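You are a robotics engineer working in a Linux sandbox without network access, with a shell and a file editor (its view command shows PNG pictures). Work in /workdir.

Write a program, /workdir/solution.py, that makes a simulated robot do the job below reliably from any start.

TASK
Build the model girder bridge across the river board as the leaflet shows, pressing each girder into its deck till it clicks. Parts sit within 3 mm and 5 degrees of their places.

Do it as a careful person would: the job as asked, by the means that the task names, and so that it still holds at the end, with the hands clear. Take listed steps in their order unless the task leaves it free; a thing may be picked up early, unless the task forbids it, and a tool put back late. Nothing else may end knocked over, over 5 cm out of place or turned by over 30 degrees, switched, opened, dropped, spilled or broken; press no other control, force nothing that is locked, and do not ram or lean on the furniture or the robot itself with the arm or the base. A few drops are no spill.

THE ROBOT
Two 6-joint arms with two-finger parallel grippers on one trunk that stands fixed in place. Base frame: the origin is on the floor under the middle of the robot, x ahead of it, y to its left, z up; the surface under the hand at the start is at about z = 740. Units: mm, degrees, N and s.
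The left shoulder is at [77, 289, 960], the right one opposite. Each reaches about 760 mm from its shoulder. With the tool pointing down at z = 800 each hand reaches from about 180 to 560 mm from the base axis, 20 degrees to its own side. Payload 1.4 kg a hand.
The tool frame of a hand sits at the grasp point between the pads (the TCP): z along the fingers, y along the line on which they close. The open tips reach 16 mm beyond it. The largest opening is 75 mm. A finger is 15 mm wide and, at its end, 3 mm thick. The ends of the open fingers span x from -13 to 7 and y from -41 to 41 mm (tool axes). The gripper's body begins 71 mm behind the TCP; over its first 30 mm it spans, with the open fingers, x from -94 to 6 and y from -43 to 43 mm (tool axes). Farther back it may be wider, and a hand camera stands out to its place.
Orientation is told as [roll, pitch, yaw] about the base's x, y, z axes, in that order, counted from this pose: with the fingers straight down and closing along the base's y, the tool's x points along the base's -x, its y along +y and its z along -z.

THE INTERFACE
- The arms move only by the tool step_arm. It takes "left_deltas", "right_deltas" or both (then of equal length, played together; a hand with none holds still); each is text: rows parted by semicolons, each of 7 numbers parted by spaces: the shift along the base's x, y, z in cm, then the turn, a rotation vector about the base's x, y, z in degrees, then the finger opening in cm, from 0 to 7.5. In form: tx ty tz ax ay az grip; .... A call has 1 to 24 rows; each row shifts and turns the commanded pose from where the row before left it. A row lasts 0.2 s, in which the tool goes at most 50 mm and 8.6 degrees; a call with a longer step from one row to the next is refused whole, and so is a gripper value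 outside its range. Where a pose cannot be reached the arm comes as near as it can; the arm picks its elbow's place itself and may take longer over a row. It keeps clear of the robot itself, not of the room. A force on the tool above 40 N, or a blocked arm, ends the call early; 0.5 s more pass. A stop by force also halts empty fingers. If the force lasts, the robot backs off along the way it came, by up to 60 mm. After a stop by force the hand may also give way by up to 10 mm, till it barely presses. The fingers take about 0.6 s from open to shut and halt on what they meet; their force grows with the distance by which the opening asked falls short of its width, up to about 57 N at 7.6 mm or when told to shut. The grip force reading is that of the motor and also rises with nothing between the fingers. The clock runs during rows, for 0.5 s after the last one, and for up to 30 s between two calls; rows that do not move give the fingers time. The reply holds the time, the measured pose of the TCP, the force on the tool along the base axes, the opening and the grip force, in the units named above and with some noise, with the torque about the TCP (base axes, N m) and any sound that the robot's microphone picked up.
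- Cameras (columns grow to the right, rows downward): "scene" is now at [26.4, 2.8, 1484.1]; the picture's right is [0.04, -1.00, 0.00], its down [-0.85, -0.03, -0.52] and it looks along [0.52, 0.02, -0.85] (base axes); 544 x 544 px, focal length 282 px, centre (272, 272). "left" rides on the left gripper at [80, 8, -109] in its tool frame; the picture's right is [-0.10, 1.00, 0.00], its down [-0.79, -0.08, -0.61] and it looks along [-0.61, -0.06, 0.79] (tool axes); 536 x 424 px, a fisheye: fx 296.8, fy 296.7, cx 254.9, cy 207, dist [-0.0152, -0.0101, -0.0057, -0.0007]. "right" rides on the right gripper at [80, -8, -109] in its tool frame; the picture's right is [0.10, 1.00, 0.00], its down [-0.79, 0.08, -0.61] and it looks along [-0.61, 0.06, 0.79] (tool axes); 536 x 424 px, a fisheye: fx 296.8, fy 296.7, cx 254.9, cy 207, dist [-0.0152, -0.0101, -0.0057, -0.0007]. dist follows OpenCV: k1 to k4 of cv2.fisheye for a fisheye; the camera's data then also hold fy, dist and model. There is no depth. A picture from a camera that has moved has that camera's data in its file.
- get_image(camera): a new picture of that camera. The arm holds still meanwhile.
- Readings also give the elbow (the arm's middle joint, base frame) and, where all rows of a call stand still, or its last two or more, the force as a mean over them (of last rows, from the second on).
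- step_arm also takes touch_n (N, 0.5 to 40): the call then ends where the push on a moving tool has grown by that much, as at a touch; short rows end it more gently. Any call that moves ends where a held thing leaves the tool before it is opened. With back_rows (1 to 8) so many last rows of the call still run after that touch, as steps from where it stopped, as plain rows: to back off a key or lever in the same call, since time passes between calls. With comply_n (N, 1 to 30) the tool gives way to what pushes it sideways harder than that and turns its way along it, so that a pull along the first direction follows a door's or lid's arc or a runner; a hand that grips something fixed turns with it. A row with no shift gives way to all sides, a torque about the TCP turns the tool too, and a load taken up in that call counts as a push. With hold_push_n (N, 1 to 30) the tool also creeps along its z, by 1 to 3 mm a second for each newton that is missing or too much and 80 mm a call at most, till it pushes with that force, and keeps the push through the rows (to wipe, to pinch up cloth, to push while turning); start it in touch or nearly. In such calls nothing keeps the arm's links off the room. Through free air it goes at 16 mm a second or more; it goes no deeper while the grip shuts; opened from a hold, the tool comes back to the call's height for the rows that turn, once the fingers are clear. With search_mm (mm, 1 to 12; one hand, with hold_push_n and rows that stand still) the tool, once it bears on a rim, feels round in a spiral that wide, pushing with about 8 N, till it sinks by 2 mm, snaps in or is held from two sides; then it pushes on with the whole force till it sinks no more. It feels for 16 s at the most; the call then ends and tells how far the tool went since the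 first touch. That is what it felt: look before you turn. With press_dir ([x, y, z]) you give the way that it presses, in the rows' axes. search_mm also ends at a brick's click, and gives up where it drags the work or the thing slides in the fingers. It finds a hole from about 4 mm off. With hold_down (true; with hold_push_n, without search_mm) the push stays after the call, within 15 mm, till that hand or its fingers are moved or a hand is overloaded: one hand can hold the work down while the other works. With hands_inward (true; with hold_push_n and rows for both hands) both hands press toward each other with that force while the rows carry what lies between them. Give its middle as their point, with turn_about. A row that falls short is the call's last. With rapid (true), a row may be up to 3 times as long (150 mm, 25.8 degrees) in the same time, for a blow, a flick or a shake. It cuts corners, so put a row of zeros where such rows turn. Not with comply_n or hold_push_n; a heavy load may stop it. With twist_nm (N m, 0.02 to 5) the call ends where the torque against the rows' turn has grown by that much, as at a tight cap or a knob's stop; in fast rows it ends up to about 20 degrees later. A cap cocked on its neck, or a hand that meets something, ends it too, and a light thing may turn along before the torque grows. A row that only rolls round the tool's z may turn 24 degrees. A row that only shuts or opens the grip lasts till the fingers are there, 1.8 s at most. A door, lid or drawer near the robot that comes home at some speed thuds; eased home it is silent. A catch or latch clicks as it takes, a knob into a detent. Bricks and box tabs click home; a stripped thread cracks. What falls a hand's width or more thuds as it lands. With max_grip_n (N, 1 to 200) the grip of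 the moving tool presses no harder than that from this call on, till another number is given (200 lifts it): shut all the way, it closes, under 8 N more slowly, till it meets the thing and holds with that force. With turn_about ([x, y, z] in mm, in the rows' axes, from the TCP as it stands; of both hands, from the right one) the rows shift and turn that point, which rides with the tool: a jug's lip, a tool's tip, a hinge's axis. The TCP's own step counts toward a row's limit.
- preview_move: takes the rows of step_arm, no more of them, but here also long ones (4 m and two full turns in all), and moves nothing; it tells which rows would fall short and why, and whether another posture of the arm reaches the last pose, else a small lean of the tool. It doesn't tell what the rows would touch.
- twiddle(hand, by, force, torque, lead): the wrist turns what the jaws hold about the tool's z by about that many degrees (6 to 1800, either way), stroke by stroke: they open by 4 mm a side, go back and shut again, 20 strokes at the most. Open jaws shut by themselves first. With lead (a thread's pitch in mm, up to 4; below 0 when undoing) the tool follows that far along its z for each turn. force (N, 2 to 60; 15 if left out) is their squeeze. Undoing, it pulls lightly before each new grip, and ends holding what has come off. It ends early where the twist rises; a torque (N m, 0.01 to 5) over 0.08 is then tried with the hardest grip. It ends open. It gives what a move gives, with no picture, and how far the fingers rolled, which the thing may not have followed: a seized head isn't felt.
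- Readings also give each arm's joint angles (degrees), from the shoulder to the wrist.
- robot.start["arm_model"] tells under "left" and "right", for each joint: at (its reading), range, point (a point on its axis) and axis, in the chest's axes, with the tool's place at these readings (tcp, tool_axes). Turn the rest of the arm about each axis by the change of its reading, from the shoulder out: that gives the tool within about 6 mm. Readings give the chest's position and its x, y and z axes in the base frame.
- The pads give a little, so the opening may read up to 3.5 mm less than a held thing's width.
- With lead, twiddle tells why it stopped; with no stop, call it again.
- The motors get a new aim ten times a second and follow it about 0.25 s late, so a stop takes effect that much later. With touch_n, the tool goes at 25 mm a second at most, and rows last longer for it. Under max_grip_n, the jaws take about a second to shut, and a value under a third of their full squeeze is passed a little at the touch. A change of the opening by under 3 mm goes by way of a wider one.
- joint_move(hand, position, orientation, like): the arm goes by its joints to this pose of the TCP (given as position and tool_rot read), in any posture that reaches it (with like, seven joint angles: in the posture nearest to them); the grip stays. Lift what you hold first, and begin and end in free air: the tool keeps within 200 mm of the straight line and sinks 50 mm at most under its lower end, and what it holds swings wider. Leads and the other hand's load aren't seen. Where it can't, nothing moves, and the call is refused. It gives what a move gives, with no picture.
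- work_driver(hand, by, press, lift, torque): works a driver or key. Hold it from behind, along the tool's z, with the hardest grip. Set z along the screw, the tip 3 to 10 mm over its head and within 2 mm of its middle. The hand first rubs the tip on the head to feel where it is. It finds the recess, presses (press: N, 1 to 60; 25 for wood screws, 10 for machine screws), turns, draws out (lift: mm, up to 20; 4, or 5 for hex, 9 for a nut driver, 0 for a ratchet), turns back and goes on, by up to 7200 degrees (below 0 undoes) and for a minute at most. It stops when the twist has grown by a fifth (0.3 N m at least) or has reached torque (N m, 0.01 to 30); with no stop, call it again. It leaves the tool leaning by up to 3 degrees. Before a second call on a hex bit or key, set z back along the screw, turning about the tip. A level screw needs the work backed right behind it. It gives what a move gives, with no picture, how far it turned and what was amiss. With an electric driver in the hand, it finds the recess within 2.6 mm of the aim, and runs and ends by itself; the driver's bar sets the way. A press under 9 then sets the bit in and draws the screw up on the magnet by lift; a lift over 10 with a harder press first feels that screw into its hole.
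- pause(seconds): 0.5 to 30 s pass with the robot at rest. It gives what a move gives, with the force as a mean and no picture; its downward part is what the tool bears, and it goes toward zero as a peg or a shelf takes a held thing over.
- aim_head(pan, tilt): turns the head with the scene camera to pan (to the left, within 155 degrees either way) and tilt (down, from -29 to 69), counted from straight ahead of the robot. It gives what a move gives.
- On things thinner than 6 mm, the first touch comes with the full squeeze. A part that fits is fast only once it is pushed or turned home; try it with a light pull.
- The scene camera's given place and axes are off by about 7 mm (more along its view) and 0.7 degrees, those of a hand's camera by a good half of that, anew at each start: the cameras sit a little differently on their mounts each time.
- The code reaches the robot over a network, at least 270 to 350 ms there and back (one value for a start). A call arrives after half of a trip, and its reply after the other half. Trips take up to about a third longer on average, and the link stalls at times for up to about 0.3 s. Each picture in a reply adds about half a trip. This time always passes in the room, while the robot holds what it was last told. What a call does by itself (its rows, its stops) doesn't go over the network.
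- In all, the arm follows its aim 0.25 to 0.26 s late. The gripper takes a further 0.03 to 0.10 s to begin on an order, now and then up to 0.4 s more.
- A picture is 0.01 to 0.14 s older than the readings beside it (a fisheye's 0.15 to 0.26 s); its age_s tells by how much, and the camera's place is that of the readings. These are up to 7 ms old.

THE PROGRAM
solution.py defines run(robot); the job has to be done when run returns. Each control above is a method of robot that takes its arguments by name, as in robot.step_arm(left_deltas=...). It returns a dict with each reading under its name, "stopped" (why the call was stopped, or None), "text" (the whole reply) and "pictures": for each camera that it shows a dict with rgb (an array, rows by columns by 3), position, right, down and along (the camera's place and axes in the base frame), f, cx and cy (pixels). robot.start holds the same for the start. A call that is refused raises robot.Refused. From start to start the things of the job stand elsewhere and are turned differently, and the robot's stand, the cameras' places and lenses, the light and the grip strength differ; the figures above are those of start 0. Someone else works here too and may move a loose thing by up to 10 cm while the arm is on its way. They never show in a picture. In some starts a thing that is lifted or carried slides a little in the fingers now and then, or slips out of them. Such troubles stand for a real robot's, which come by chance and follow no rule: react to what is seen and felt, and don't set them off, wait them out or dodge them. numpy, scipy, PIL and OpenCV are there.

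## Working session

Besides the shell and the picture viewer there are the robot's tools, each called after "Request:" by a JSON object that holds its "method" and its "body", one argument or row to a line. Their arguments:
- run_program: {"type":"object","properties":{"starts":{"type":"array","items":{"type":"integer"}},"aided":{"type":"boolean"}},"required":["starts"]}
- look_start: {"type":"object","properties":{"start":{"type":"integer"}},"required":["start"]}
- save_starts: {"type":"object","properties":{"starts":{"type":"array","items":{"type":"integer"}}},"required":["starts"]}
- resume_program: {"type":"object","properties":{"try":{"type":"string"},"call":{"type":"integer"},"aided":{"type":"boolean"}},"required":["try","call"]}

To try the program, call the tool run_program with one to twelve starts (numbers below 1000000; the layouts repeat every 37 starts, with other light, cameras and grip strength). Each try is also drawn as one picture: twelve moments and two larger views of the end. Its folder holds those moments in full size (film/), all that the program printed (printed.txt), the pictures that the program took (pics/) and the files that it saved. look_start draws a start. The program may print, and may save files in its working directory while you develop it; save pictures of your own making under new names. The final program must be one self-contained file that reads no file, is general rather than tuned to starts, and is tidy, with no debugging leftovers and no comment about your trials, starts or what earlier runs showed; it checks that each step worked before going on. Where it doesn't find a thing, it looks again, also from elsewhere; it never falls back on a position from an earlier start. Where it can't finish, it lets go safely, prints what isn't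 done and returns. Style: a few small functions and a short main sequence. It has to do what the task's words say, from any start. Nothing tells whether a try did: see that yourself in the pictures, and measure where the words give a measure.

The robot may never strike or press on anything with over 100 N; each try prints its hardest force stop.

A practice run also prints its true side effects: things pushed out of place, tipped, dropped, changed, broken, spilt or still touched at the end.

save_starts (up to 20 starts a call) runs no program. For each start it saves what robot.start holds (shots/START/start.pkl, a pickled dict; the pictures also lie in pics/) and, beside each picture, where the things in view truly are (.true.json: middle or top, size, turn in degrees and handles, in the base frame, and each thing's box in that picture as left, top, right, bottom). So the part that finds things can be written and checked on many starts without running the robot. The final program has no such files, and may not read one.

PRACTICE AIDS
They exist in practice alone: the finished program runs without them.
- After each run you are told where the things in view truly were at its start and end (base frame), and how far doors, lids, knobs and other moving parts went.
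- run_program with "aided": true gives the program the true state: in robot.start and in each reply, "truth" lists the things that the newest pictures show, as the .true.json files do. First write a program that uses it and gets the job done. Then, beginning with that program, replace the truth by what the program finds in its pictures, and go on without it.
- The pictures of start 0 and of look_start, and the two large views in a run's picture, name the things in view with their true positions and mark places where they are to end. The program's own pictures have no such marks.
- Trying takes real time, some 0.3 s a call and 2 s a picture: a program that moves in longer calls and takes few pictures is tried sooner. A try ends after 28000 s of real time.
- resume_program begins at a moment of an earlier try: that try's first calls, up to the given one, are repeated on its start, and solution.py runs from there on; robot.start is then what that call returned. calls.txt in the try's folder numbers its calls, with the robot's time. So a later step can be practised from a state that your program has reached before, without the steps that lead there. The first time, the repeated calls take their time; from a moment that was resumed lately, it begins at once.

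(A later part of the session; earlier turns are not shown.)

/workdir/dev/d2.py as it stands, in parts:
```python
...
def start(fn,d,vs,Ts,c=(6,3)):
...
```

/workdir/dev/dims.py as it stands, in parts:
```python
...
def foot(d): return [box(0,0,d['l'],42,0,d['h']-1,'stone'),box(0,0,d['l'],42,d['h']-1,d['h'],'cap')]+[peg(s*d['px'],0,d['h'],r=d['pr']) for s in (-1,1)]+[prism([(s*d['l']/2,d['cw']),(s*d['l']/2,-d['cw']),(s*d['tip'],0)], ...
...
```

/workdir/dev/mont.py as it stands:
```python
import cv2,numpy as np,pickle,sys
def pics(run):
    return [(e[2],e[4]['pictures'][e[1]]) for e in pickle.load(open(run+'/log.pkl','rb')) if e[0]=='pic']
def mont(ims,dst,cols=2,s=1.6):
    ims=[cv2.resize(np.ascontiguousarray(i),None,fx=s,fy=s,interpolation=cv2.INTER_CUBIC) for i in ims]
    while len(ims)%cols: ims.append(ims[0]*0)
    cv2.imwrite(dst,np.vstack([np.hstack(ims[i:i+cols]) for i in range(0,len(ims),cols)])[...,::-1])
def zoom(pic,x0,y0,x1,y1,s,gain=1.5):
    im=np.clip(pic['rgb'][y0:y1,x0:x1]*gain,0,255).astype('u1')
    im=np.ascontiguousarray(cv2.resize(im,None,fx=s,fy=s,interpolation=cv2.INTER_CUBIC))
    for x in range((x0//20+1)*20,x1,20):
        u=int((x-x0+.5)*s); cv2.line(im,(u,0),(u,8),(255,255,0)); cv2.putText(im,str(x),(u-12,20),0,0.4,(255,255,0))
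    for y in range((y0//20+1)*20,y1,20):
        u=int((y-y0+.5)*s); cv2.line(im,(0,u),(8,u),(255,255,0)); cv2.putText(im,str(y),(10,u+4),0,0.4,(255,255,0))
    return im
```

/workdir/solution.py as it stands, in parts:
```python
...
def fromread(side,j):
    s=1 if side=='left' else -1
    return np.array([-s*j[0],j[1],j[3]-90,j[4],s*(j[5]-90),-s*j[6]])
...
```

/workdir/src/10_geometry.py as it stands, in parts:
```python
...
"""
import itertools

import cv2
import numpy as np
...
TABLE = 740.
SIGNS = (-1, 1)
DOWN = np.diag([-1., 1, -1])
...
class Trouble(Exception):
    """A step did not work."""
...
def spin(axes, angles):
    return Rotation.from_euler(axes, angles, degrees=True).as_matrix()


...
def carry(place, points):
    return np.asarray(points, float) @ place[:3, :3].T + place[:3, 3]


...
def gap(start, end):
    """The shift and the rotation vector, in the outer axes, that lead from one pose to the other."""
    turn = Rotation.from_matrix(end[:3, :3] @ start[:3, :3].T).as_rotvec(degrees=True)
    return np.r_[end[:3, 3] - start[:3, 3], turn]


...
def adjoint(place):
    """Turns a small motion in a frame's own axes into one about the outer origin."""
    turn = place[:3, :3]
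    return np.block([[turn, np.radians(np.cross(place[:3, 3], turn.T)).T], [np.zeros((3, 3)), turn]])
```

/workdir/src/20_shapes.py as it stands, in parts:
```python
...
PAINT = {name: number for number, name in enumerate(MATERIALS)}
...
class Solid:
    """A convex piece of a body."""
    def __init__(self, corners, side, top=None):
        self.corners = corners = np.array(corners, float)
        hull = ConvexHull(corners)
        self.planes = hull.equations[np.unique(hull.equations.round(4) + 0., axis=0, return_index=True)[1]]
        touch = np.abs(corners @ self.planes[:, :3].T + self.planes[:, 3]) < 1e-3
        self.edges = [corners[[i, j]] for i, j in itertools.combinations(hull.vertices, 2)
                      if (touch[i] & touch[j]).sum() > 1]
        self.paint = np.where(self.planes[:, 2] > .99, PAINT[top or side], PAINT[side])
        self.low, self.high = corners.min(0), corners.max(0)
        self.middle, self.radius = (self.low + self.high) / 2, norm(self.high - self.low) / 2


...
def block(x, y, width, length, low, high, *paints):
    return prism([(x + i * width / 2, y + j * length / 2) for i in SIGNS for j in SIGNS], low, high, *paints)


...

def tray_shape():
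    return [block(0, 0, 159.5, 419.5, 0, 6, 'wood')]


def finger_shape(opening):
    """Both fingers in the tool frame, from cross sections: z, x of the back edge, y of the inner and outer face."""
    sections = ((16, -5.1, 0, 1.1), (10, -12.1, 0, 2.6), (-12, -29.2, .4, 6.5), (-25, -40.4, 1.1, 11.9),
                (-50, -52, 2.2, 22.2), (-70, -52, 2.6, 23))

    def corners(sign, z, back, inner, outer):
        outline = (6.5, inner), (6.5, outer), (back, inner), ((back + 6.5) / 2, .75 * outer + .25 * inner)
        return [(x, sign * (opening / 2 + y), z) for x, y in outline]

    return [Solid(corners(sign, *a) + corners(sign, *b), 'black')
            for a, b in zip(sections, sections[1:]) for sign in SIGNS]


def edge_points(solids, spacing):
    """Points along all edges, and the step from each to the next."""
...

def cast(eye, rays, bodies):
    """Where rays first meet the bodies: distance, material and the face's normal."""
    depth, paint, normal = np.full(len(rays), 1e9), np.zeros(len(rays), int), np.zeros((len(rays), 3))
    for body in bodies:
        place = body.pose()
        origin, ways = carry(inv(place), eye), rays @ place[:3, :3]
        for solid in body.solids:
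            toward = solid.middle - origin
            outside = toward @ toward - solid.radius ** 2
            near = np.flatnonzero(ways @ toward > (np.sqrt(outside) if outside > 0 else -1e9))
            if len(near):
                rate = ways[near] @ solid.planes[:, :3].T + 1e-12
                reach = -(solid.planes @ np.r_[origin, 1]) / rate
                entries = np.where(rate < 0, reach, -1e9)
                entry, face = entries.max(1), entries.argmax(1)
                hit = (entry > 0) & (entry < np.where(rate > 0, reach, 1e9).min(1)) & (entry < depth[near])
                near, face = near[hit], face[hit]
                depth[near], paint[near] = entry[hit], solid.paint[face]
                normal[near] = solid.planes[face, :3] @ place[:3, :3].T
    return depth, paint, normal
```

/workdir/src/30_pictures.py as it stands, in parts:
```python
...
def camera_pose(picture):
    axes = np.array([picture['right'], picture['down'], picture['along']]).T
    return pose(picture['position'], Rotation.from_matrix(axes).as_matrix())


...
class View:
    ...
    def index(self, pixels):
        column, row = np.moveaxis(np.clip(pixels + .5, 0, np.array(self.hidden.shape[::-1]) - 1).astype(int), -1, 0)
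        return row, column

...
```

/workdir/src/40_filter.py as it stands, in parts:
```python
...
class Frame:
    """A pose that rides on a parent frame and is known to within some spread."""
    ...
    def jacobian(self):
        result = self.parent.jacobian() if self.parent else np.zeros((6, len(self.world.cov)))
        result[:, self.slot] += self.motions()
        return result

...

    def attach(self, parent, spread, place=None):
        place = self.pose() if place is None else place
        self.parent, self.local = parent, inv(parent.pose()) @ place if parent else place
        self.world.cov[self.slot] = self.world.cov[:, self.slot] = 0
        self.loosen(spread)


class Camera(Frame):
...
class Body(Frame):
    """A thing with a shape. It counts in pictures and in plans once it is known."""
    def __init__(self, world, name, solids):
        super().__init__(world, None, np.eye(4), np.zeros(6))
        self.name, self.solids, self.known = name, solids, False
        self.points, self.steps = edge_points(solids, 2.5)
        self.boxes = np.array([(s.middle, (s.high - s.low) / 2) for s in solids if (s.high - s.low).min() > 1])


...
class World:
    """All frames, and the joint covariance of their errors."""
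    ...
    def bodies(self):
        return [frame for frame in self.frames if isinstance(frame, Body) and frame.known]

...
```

```bash
cd /workdir/dev; python -c "
from mont import *
P=pics('../runs/009_start18')
print([(i,t) for i,(t,p) in enumerate(P)])
idx=[i for i,(t,p) in enumerate(P) if t in('deck','brace','girder')]
sel=[idx[k] for k in (1,5,6,8,9,13) if k<len(idx)]
mont([P[i][1]['rgb'] for i in sel],'../v/a.png',cols=3,s=1.1)
"
```

```text
[(0, 'river'), (1, 'river'), (2, 'river'), (3, 'river'), (4, 'river'), (5, 'river'), (6, 'river'), (7, 'river'), (8, 'river'), (9, 'river'), (10, 'river'), (11, 'river'), (12, 'river'), (13, 'river'), (14, 'river'), (15, 'river'), (16, 'river'), (17, 'deck'), (18, 'deck'), (19, 'deck'), (20, 'deck'), (21, 'deck'), (22, 'deck'), (23, 'brace'), (24, 'brace'), (25, 'brace'), (26, 'girder'), (27, 'girder'), (28, 'girder'), (29, 'girder'), (30, 'girder'), (31, 'girder'), (32, 'river'), (33, 'river'), (34, 'river'), (35, 'river'), (36, 'river'), (37, 'river'), (38, 'river'), (39, 'river'), (40, 'river'), (41, 'river'), (42, 'river'), (43, 'river'), (44, 'river'), (45, 'river'), (46, 'river'), (47, 'river'), (48, 'river'), (49, 'abut'), (50, 'abut'), (51, 'abut'), (52, 'abut'), (53, 'pier'), (54, 'pier'), (55, 'pier'), (56, 'pier')]
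```

View /workdir/v/a.png

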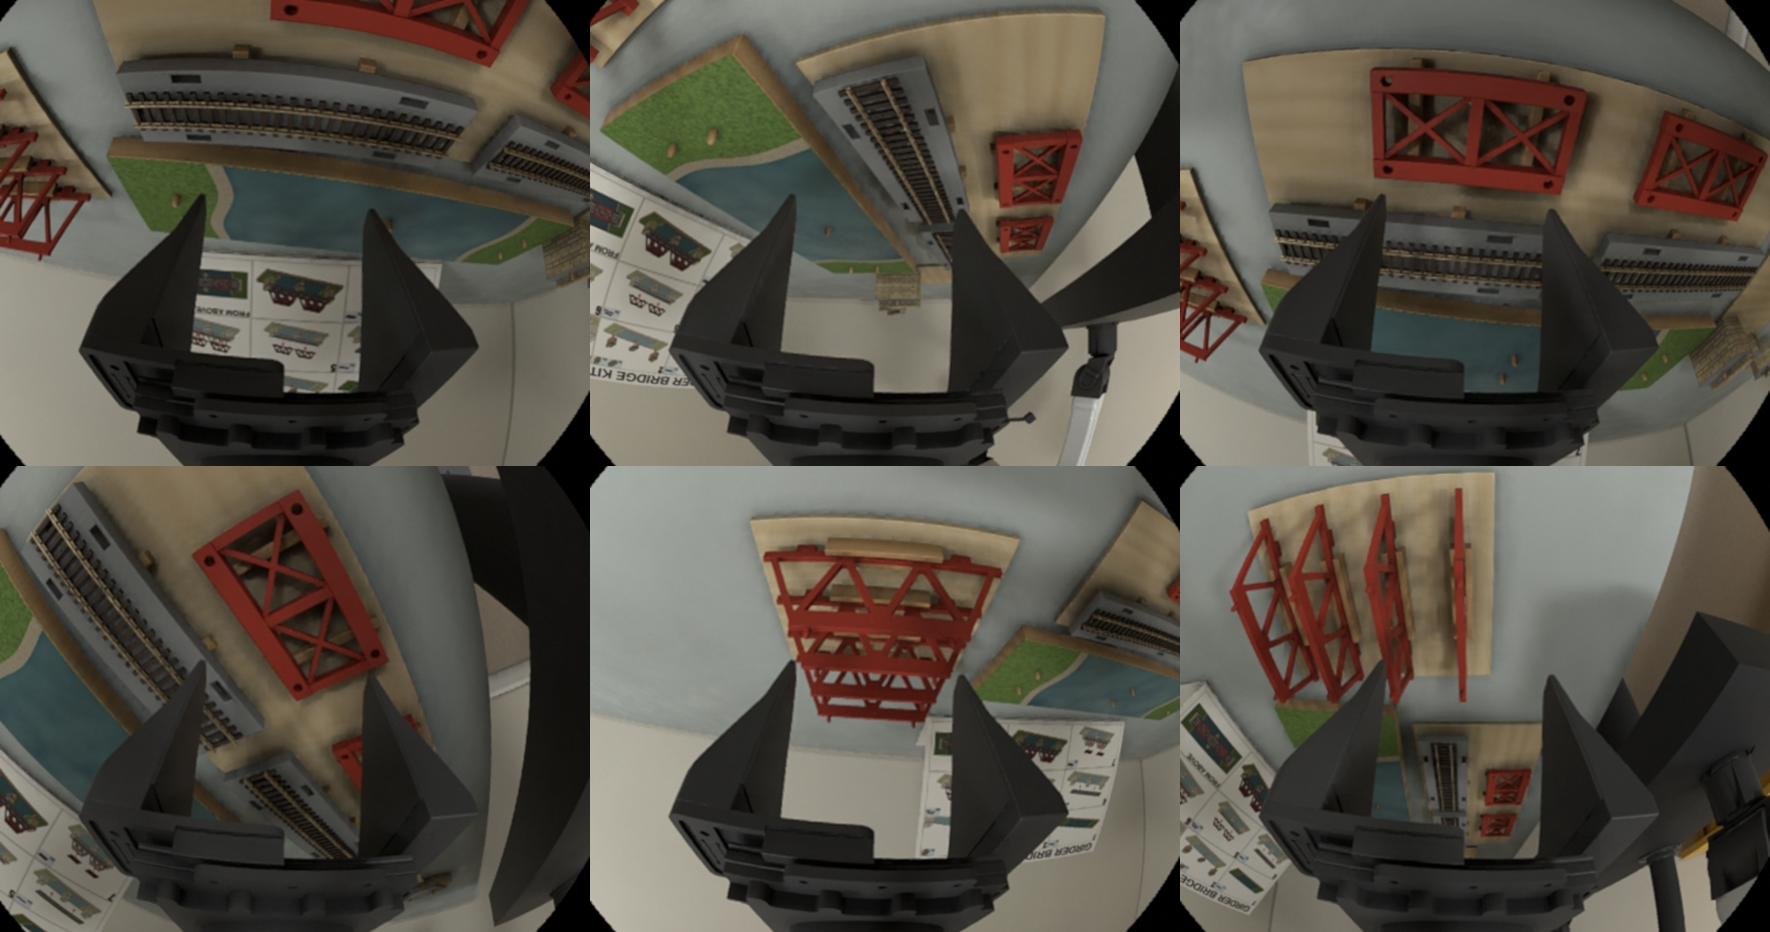

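```bash
cd /workdir; cat > src/50_arms.py <<'EOF'
# ---------------------------------------------------------------- the arms

AXES = 'zyyyzx'
LINKS = (0, 0, 0), (20, 0, 0), (0, 0, 264), (245, 0, 60), (74, 0, 0), (0, 0, 0)
FLANGE = pose((166.3, 0, -44), spin('y', 90))
LIMITS = np.array([(-140, -80, -70, -86, -86, -116), (140, 110, 83, 86, 86, 116)])
STIFFNESS = np.array([5, 7, 7, .26, .27, .2]) * 1000
WOBBLE = np.array([.15, .2, .2, .35, .35, .35])


@lru_cache(64)
def chain(*joints):
    """The frames of the joints and of the tool, counted from the arm's foot."""
    frames = [np.eye(4)]
    for axis, link, angle in zip(AXES, LINKS, joints):
        frames.append(frames[-1] @ pose(link, spin(axis, angle)))
    return frames[1:] + [frames[-1] @ FLANGE]


def solve(tools):
    """The joint angles for tool poses counted from the arm's foot. Out of reach, the elbow is straight."""
    row_x, row_y, row_z, _ = np.moveaxis(tools @ inv(FLANGE), (-2, -1), (0, 1))
    pan = np.arctan2(row_y[3], row_x[3])
    ahead, aside = np.cos(pan) * row_x + np.sin(pan) * row_y, np.cos(pan) * row_y - np.sin(pan) * row_x
    pitch = np.arctan2(-row_z[0], ahead[0])
    out, up = ahead[3] - 20 - 74 * np.cos(pitch), row_z[3] + 74 * np.sin(pitch)
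    upper, fore = 264, np.hypot(245, 60)
    bend = np.arccos(np.clip((out ** 2 + up ** 2 - upper ** 2 - fore ** 2) / (2 * upper * fore), -1, 1))
    shoulder = np.arctan2(out, up) - np.arctan2(fore * np.sin(bend), upper + fore * np.cos(bend))
    elbow = bend - np.arctan2(245, 60)
    wrist = pitch - shoulder - elbow, np.arcsin(np.clip(aside[0], -1, 1)), np.arctan2(-aside[2], aside[1])
    return np.degrees(np.stack([pan, shoulder, elbow, *wrist], -1))


def clearance(points, bodies):
    """How far each set of points keeps from the table and from the bodies, up to 30 mm."""
    result = np.minimum(points[..., 2] - TABLE, 30)
    for body in bodies:
        result = np.minimum(result, distance(carry(inv(body.pose()), points), body.solids))
    return result.min(-1)


def hand_points(tools, opening):
    """Points all over the hand, for each of the tool poses."""
    return (HAND_SKIN + HAND_JAWS * np.reshape(opening, (-1, 1, 1))) @ tools[:, :3, :3].mT + tools[:, None, :3, 3]


class Arm(Frame):
    """The true pose of a hand: the joint readings plus the errors of the arm's mount and of its joints."""

    def __init__(self, world, robot, name, side):
        self.robot, self.name, self.side = robot, name, side
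        self.foot = pose((60, 300 * side, 960))
        mount = Frame(world, None, self.foot, (4, 4, 4, 1.2, 1.2, 1.2))
        super().__init__(world, mount, np.zeros(18), np.r_[[2] * 6, WOBBLE, [.6] * 6])
        self.hand, self.held = Body(world, name + ' hand', hand_shape(75)), None
        self.hand.attach(self, 0, local=np.eye(4))
        self.hand.known = True
        self.joints = None
        self.read(robot.start)
        self.rest, self.opening = self.joints, 75
        self.bracket = inv(self.foot @ chain(*self.joints)[-1]) @ camera_pose(robot.start['pictures'][name])
        self.camera = Camera(world, self, self.bracket, (3, 3, 4, .4, .4, .4))

    @staticmethod
    def blend(joints):
        """How the unknowns add up to each joint's error: a fixed part, a wandering one and one that goes with the roll."""
        roll = np.radians(joints[5])
        return np.hstack([np.eye(6), np.eye(6), np.kron([np.sin(roll), np.cos(roll)], np.eye(6)[:, 3:])])

    def frames(self):
        return self.parent.pose() @ chain(*self.joints + self.blend(self.joints) @ self.local)

    def pose(self):
        return self.frames()[-1]

    def screws(self):
        return np.array([adjoint(frame)[:, 3 + 'xyz'.index(axis)] for frame, axis in zip(self.frames(), AXES)]).T

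    def motions(self):
        return self.screws() @ self.blend(self.joints)

    def correct(self, change):
        self.local = self.local + change

    def note(self, reading):
        """Takes in a read tool pose. The farther the joints have gone, the less of their wandering is known."""
        joints = solve(inv(self.foot) @ reading)
        if self.joints is not None:
            travel = np.abs(joints - self.joints)
            kept, slot, cov = np.exp(-(travel + travel.mean()) / 20), self.slot[6:12], self.world.cov
            self.local = self.local * np.r_[np.ones(6), kept, np.ones(6)]
            cov[slot] *= kept[:, None]
            cov[:, slot] *= kept
            cov[slot, slot] += (1 - kept ** 2) * WOBBLE ** 2
        self.joints = joints

    def read(self, reply):
        self.note(pose(reply[self.name + '_position'], spin('xyz', reply[self.name + '_tool_rot']) @ DOWN))
        self.width, self.force = reply[self.name + '_grip_width'], np.array(reply[self.name + '_ft_force'])
        self.hand.solids = hand_shape(round(self.width))

    def joints_for(self, tools):
        """The joint readings at which the tool truly has these poses."""
        joints = solve(inv(self.parent.pose()) @ tools)
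        roll = np.radians(joints[..., 5:])
        fixed, wandering, sine, cosine = np.split(self.local, (6, 12, 15))
        return joints - fixed - wandering - np.sin(roll) * np.r_[0, 0, 0, sine] - np.cos(roll) * np.r_[0, 0, 0, cosine]

    def margin(self, tools):
        joints = self.joints_for(tools)
        return np.minimum(joints - LIMITS[0], LIMITS[1] - joints).min(-1)

    def play(self, way, **options):
        """Sends the command along a list of joint angles. Gives the replies' text."""
        tools = [chain(*joints)[-1] for joints in [self.rest, *way, way[-1]]]
        rows = [' '.join(f'{value:.4f}' for value in np.r_[gap(a, b), self.opening] / (10, 10, 10, 1, 1, 1, 10))
                for a, b in zip(tools, tools[1:])]
        self.rest, text = way[-1], ''
        for first in range(0, len(rows), 24):
            reply = self.robot.step_arm(**{self.name + '_deltas': ';'.join(rows[first:first + 24])}, **options)
            self.read(reply)
            text += reply['text']
            if reply['stopped']:
                self.rest = self.joints
                raise Trouble(f'the {self.name} arm was stopped: {reply["stopped"]}')
        return text

    def way(self, goal, count, arch=0):
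        """Joint angles that ease from the present command to the goal, with the shoulder raised on the way."""
        phase = np.pi * np.arange(1, count + 1)[:, None] / count
        return self.rest + (goal - self.rest) * (1 - np.cos(phase)) / 2 - arch * np.sin(phase) * np.eye(6)[1]

    def go(self, goal, arch=0, pace=40):
        tools = [chain(*joints)[-1] for joints in self.way(goal, 20, arch)]
        steps = norm(np.reshape([gap(a, b) for a, b in zip(tools, tools[1:])], (-1, 2, 3)), axis=2) / (pace, 7.5)
        return self.play(self.way(goal, int(21 * steps.max()) + 1, arch))

    def move(self, tool, within=2, pace=20):
        """A short move through free air, repeated against sag and friction till the fingertips are there."""
        for _ in range(5):
            self.go(self.joints_for(tool), pace=pace)
            self.rest = self.joints
            miss = gap(self.pose(), tool)
            if norm(miss[:3]) + .7 * norm(miss[3:]) < within:
                break

    def swing(self, tool):
        """A long move, in an arch high enough to clear everything."""
        goal = self.joints_for(tool)
        others = [body for body in self.world.bodies() if body not in (self.hand, self.held)]
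        load = carry(self.held.local, self.held.points[::3]) if self.held else np.zeros((1, 3))
        lowest = min(norm(gap(self.pose(), tool)[:3]) / 40, 8)

        def room(arch):
            errors = self.blend(goal) @ self.local
            tools = self.parent.pose() @ np.array([chain(*joints + errors)[-1] for joints in self.way(goal, 24, arch)])
            points = np.hstack([hand_points(tools, self.width), [carry(each, load) for each in tools]])
            rooms, share = clearance(points, others), np.linspace(0, 1, 24)
            return min((rooms - np.minimum(22, np.minimum(rooms[0] + 100 * share, rooms[-1] + 100 - 100 * share))).min(), -2)

        self.go(goal, max(lowest + np.array([0, 5, 10, 17, 25]), key=room))
        self.rest = self.joints

    def grip(self, opening):
        self.opening = min(opening, 75)
        self.play([self.rest] * 4)

    def strain(self, point, force):
        """How far the joints give way under a force that the hand exerts at a point."""
        screws = self.screws()
        return (np.degrees(screws[:3].T) + np.cross(screws[3:].T, point)) @ force / STIFFNESS
EOF
python - <<'EOF'
import re
p='/workdir/src/10_geometry.py'; s=open(p).read()
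s=s.replace("import itertools\n","import itertools\nfrom functools import lru_cache\n")
open(p,'w').write(s)
p='/workdir/src/20_shapes.py'; s=open(p).read()
s=s.replace("""        self.paint = np.where(self.planes[:, 2] > .99, PAINT[top or side], PAINT[side])
""","""        self.paint = np.where(self.planes[:, 2] > .99, PAINT[top or side], PAINT[side])
        self.triangles = corners[hull.simplices]
""")
s=s.replace('''def tray_shape():
    return [block(0, 0, 159.5, 419.5, 0, 6, 'wood')]


def finger_shape(opening):
    """Both fingers in the tool frame, from cross sections: z, x of the back edge, y of the inner and outer face."""
''','''@lru_cache
def hand_shape(opening):
    """A hand in the tool frame. Fingers are told by cross sections: z, x of the back, y of the inner and outer face."""
''')
s=s.replace('''    return [Solid(corners(sign, *a) + corners(sign, *b), 'black')
            for a, b in zip(sections, sections[1:]) for sign in SIGNS]
''','''    return ([Solid(corners(sign, *a) + corners(sign, *b), 'black')
             for a, b in zip(sections, sections[1:]) for sign in SIGNS]
            + [block(x, 0, 33.4, 86, -101, -71, 'black') for x in (-77.3, -44, -10.7)]
            + [block(-44, 0, 80, 90, -200, -101, 'black'), block(82, 0, 36, 50, -135, -97, 'black')])
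''')
s=s.replace('''def cast(eye, rays, bodies):''','''def distance(points, solids):
    """How far points lie outside the solids, up to 30 mm."""
    result = np.full(points.shape[:-1], 30.)
    low, high = np.min([solid.low for solid in solids], 0), np.max([solid.high for solid in solids], 0)
    near = ((points > low - 30) & (points < high + 30)).all(-1)
    if near.any():
        points = np.c_[points[near], np.ones(near.sum())].T
        result[near] = np.min([(solid.planes @ points).max(0) for solid in solids if solid.high[2] - solid.low[2] > .1], 0)
    return np.minimum(result, 30)


def hand_skin():
    """Points all over the shut hand, and how each moves as the hand opens."""
    fingers, rest = hand_shape(0)[:10], hand_shape(0)[10:]
    finger = np.vstack([edge_points(fingers[1::2], 12)[0]] + [solid.corners for solid in fingers[1::2]])
    finger = np.unique(finger, axis=0)
    rest = np.unique(np.vstack([edge_points(rest, 22)[0]] + [solid.corners for solid in rest]), axis=0)
    jaws = np.repeat([.5, -.5, 0], [len(finger), len(finger), len(rest)])
    return np.vstack([finger, finger * (1, -1, 1), rest]), np.outer(jaws, (0, 1, 0))


HAND_SKIN, HAND_JAWS = hand_skin()


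def cast(eye, rays, bodies):''')
open(p,'w').write(s)
p='/workdir/src/40_filter.py'; s=open(p).read()
s=s.replace('''    def attach(self, parent, spread, place=None):
        place = self.pose() if place is None else place
        self.parent, self.local = parent, inv(parent.pose()) @ place if parent else place
''','''    def attach(self, parent, spread, local=None):
        """Puts the frame on another parent: where it is, or at the given place."""
        if local is None:
            local = inv(parent.pose()) @ self.pose() if parent else self.pose()
        self.parent, self.local = parent, local
''')
s=s.replace('''        self.boxes = np.array([(s.middle, (s.high - s.low) / 2) for s in solids if (s.high - s.low).min() > 1])
''','')
open(p,'w').write(s)
EOF
cat > build.sh <<'EOF'
#!/bin/bash
# ./build.sh         -> final solution.py ; ./build.sh dev [extra.py] -> with hooks
cd /workdir
python - "$@" <<'PY'
import sys,glob
src='\n\n'.join(open(f).read().rstrip('\n')+'\n' for f in sorted(glob.glob('src/*.py')))
open('dev/core.py','w').write(src)
if len(sys.argv)>1:
    src+='\n\n'+open('dev/hooks.py').read()
    for f in sys.argv[2:]: src+='\n\n'+open(f).read()
open('solution.py','w').write(src)
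PY
EOF
chmod +x build.sh; ./build.sh; cd dev; python - <<'EOF'
from core import *
import pickle,kin,time
print(HAND_SKIN.shape)
class R: start=pickle.load(open('../shots/3/start.pkl','rb'))
w=World(); a=Arm(w,R,'left',1); b=Arm(w,R,'right',-1)
np.set_printoptions(precision=2,suppress=True,linewidth=150)
print(a.joints,kin.fromread('left',R.start['left_joint angles']),a.pose(),a.bracket)
T=a.pose(); J=a.jacobian()[:,a.slot]
a.correct(np.eye(18)[3]*.1); print(gap(T,a.pose())*10, J[:3,3]+np.radians(np.cross(J[3:,3],T[:3,3])), J[3:,3])
print(a.joints_for(a.pose())-a.joints, a.strain(T[:3,3],[10,0,0]))
EOF
```

```text
(396, 3)
[-46.92  22.73  -8.79  75.78   0.29 -46.62] [-46.9  22.8  -8.8  75.9   0.3 -46.6] [[ -1.     0.01   0.01 273.  ]
 [  0.01   1.    -0.    26.6 ]
 [ -0.01   0.    -1.   962.1 ]
 [  0.     0.     0.     1.  ]] [[  -0.1    -0.79   -0.61   80.49]
 [   1.     -0.08   -0.06    7.47]
 [   0.     -0.61    0.79 -108.36]
 [   0.      0.      0.      1.  ]]
[-2.87  3.07  0.51  0.73  0.68  0.  ] [-2.87  3.07  0.51] [0.73 0.68 0.  ]
[ 0. -0.  0. -0. -0.  0.] [ 0.55  0.   -0.24 -6.32  4.51 -0.  ]
```

```bash
cd /workdir/dev; python - <<'EOF'
from core import *
import pickle
np.set_printoptions(precision=2,suppress=True,linewidth=150)
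def rd(r,n): return pose(r[n+'_position'],spin('xyz',r[n+'_tool_rot'])@DOWN)
for n in ('left','right'):
    B=[inv(rd(s,n))@camera_pose(s['pictures'][n]) for s in (pickle.load(open(f'../shots/{k}/start.pkl','rb')) for k in range(40))]
    g=np.array([gap(B[0],b) for b in B]); print(n,B[0][:3,3]+g.mean(0)[:3],g.std(0))
    L=pickle.load(open('../runs/009_start18/log.pkl','rb'))
    g=np.array([gap(B[0],inv(rd(a[4],n))@camera_pose(b[4]['pictures'][n])) for a,b in zip(L,L[1:]) if b[0]=='pic' and b[1]==n]); print(g.mean(0),g.std(0))
print(L[5][4]['text']); print(L[5][4].keys())
EOF
```

```text
left [  80.24    7.89 -108.16] [0.44 0.43 0.25 0.05 0.05 0.07]
[ 0.17 -0.65  0.05 -0.06 -0.04  0.01] [0.48 0.31 0.32 0.06 0.07 0.03]
right [  80.39   -8.   -108.95] [0.95 0.78 0.26 0.04 0.06 0.06]
[-1.2  -0.41  0.11 -0.09 -0.12 -0.07] [0.84 0.63 0.41 0.07 0.07 0.04]
taken
dict_keys(['stopped', 'text', 'taken', 'truth', 'pictures'])
```

```bash
cd /workdir/dev; python - <<'EOF'
from core import *
import pickle
np.set_printoptions(precision=2,suppress=True,linewidth=150)
def rd(r,n): return pose(r[n+'_position'],spin('xyz',r[n+'_tool_rot'])@DOWN)
S=[pickle.load(open(f'../shots/{k}/start.pkl','rb')) for k in range(40)]
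for n,sg in (('left',1),('right',-1)):
    for s in S[:8]:
        T=rd(s,n); C=camera_pose(s['pictures'][n]); print(n,T[:3,3],(inv(T)@C)[:3,3], s['arm_model'][n]['tcp'])
L=pickle.load(open('../runs/009_start18/log.pkl','rb'))
for a,b in zip(L,L[1:]):
    if b[0]=='pic' and b[2] in('river','finger'):
        n=b[1];T=rd(a[4],n); C=camera_pose(b[4]['pictures'][n]); print(n,b[2],T[:3,3],a[4][n+'_tool_rot'],(inv(T)@C)[:3,3])
print(L[4][4]['text']); print(L[4][4].keys())
EOF
```

```text
left [317.8 106.5 962.3] [  80.38    8.07 -108.21] [317.8, 106.6, 2.2]
left [353.2 178.5 962.5] [  80.47    8.15 -107.85] [353.2, 178.4, 2.3]
left [297.1 154.3 999.8] [  79.46    7.81 -107.8 ] [297.2, 154.2, 39.7]
left [273.   26.6 962.1] [  80.49    7.47 -108.36] [272.9, 26.6, 2.2]
left [281.9 426.2 959.2] [  80.22    8.68 -108.4 ] [281.9, 426.3, -0.7]
left [324.7  79.6 962.8] [  80.76    7.92 -108.1 ] [324.5, 79.4, 2.7]
left [372.2 240.9 962.6] [  80.74    7.66 -107.9 ] [372.4, 240.6, 2.5]
left [ 269.   449.7 1019.9] [  80.08    7.17 -107.89] [269.0, 449.6, 59.8]
right [ 363.1 -234.2  962.3] [  81.08   -8.21 -109.19] [363.1, -234.2, 2.3]
right [ 261.1 -465.3  963.4] [  81.25   -8.07 -109.1 ] [261.2, -465.3, 3.5]
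right [ 269.8  -48.3 1001.8] [  79.16   -6.63 -108.83] [269.8, -48.3, 41.7]
right [ 215.3 -511.2  962.9] [  81.37   -9.2  -108.  ] [215.1, -511.1, 2.9]
right [ 340.9 -198.8  962.5] [  80.84   -7.05 -108.98] [341.0, -198.8, 2.3]
right [ 234.7 -495.   992.9] [  81.37   -8.12 -108.88] [234.8, -495.2, 32.9]
right [ 272.4 -444.6  961.5] [  81.31   -8.69 -108.65] [272.2, -444.7, 1.3]
right [ 302.8 -141.   995.4] [  78.77   -8.32 -109.24] [302.9, -141.0, 35.5]
right river [ 477.4 -124.4  932.7] [0.3, -9.9, 0.0] [  79.81   -9.23 -108.69]
right river [ 497.5 -205.3  845. ] [-0.3, -9.8, -0.5] [  79.85   -8.92 -108.94]
right river [ 480.6 -209.7  852.3] [0.0, -19.5, 39.6] [  80.61   -9.12 -108.74]
right river [ 482.7 -199.2  854.5] [0.5, -19.9, -39.8] [  79.03   -8.17 -108.55]
right river [ 426.8 -205.7  840.6] [-0.3, -44.5, -0.2] [  79.56   -8.73 -108.71]
right river [464.2 -22.8 851. ] [0.3, -30.0, 0.0] [  79.67   -8.93 -108.86]
right river [468.5 -39.7 849.1] [-0.1, -29.6, 39.8] [  80.43   -8.9  -108.93]
right river [ 488.8 -164.7  848.2] [-0.4, -29.7, 89.7] [  81.02   -8.52 -109.71]
right river [ 487.2 -164.3  847. ] [0.2, 29.9, -89.4] [  78.95   -7.47 -109.67]
right river [ 487.  -213.6  857.4] [0.5, -44.7, 89.3] [  81.04   -8.59 -109.96]
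right river [ 487.3 -212.4  859.2] [-0.1, 45.1, -89.8] [  78.63   -7.07 -110.21]
right river [ 487.8 -173.2  868.6] [0.1, -0.1, 89.5] [  81.04   -8.62 -109.26]
right river [ 486.3 -174.1  868.1] [-0.3, -0.1, -89.8] [  78.73   -7.   -109.  ]
right river [ 488.2 -143.7  865.4] [-0.1, -14.7, 89.5] [  81.32   -8.82 -109.4 ]
right river [ 409.1 -143.8  908.2] [0.2, 0.0, 0.4] [  79.37   -9.37 -108.63]
right river [ 389.2 -224.2  957.7] [0.1, -0.1, -0.2] [  79.38   -9.29 -109.26]
right river [ 395.1 -145.7  990.7] [0.0, -24.3, 0.1] [  79.68   -8.8  -108.61]
left river [478.2  74.8 932.4] [-0.4, -10.4, -0.3] [  80.58    7.13 -107.97]
left river [497.9 157.  841.4] [0.5, -9.8, 0.2] [  80.74    7.29 -108.16]
left river [481.6 151.1 852.2] [0.3, -19.7, 39.5] [  81.31    7.72 -108.31]
left river [482.  161.9 851.8] [0.2, -19.6, -39.7] [  80.31    7.22 -108.29]
left river [426.6 156.6 839.9] [0.5, -44.5, -0.8] [  81.21    7.28 -108.77]
left river [465.7 -26.3 851.2] [-0.2, -30.3, -0.2] [  81.09    7.09 -108.68]
left river [469.1  -7.7 848.5] [0.3, -29.6, -39.6] [  80.57    7.41 -108.18]
left river [488.8 116.7 846.4] [-0.6, 29.4, 89.6] [  79.9     8.26 -107.73]
left river [488.2 116.8 846.1] [-0.2, -30.1, -89.4] [  80.25    7.52 -107.69]
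left river [487.1 165.7 857.6] [0.1, 44.5, 90.0] [  79.53    7.79 -107.74]
left river [488.2 165.4 858.5] [-0.4, -45.1, -89.6] [  80.67    7.48 -107.92]
left river [489.1 125.5 870. ] [-0.2, 0.2, 89.6] [  80.44    8.07 -107.75]
left river [489.9 126.2 871.2] [0.1, -0.1, -89.7] [  79.47    7.51 -108.33]
left river [488.   95.7 865.2] [-0.4, -14.9, -89.6] [  79.9     7.38 -107.92]
left river [409.   94.4 909.8] [-0.3, 0.0, -0.2] [  80.33    7.25 -107.94]
left river [389.8 173.9 957.6] [-0.1, -0.1, 0.3] [  80.27    7.13 -108.05]
left river [395.   94.7 992.1] [-0.4, -24.4, 0.1] [  80.97    7.25 -108.38]
t: 6.3
left_position: [248.6, 479.6, 950.3]
left_tool_rot: [0.0, 0.5, 0.2]
left_ft_force: [0.6, -0.3, 0.6]
left_mean force: [0.28, 0.29, 0.05]
left_ft_torque: [0.03, 0.03, 0.0]
left_grip_width: 75.1
left_grasp_force: 0.0
left_joint angles: [-37.5, 5.5, 0.0, 105.7, 69.2, 90.3, -37.3]
left_elbow: [92.9, 327.1, 1224.9]
right_position: [477.4, -124.4, 932.7]
right_tool_rot: [0.3, -9.9, 0.0]
right_ft_force: [-6.5, -3.0, -2.4]
right_mean force: [-5.57, -2.49, -1.55]
right_ft_torque: [0.05, -0.02, 0.04]
right_grip_width: 75.1
right_grasp_force: 0.1
right_joint angles: [22.0, 43.9, 0.0, 53.8, 73.0, 93.4, 21.7]
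right_elbow: [248.8, -223.9, 1151.3]
right joints allow a turn about the tool's z of: [90.0, -140.0]
chest position: [-0.1, -0.1, 960.0]
chest axes: [[1.0, 0.0, 0.0], [0.0, 1.0, 0.0], [0.0, 0.0, 1.0]]
head pan, tilt: [-1.8, 54.0]
dict_keys(['stopped', 'text', 't', 'left_position', 'left_tool_rot', 'left_ft_force', 'left_mean force', 'left_ft_torque', 'left_grip_width', 'left_grasp_force', 'left_joint angles', 'left_elbow', 'right_position', 'right_tool_rot', 'right_ft_force', 'right_mean force', 'right_ft_torque', 'right_grip_width', 'right_grasp_force', 'right_joint angles', 'right_elbow', "right joints allow a turn about the tool's z of", 'chest position', 'chest axes', 'head pan, tilt', 'truth', 'pictures'])
```

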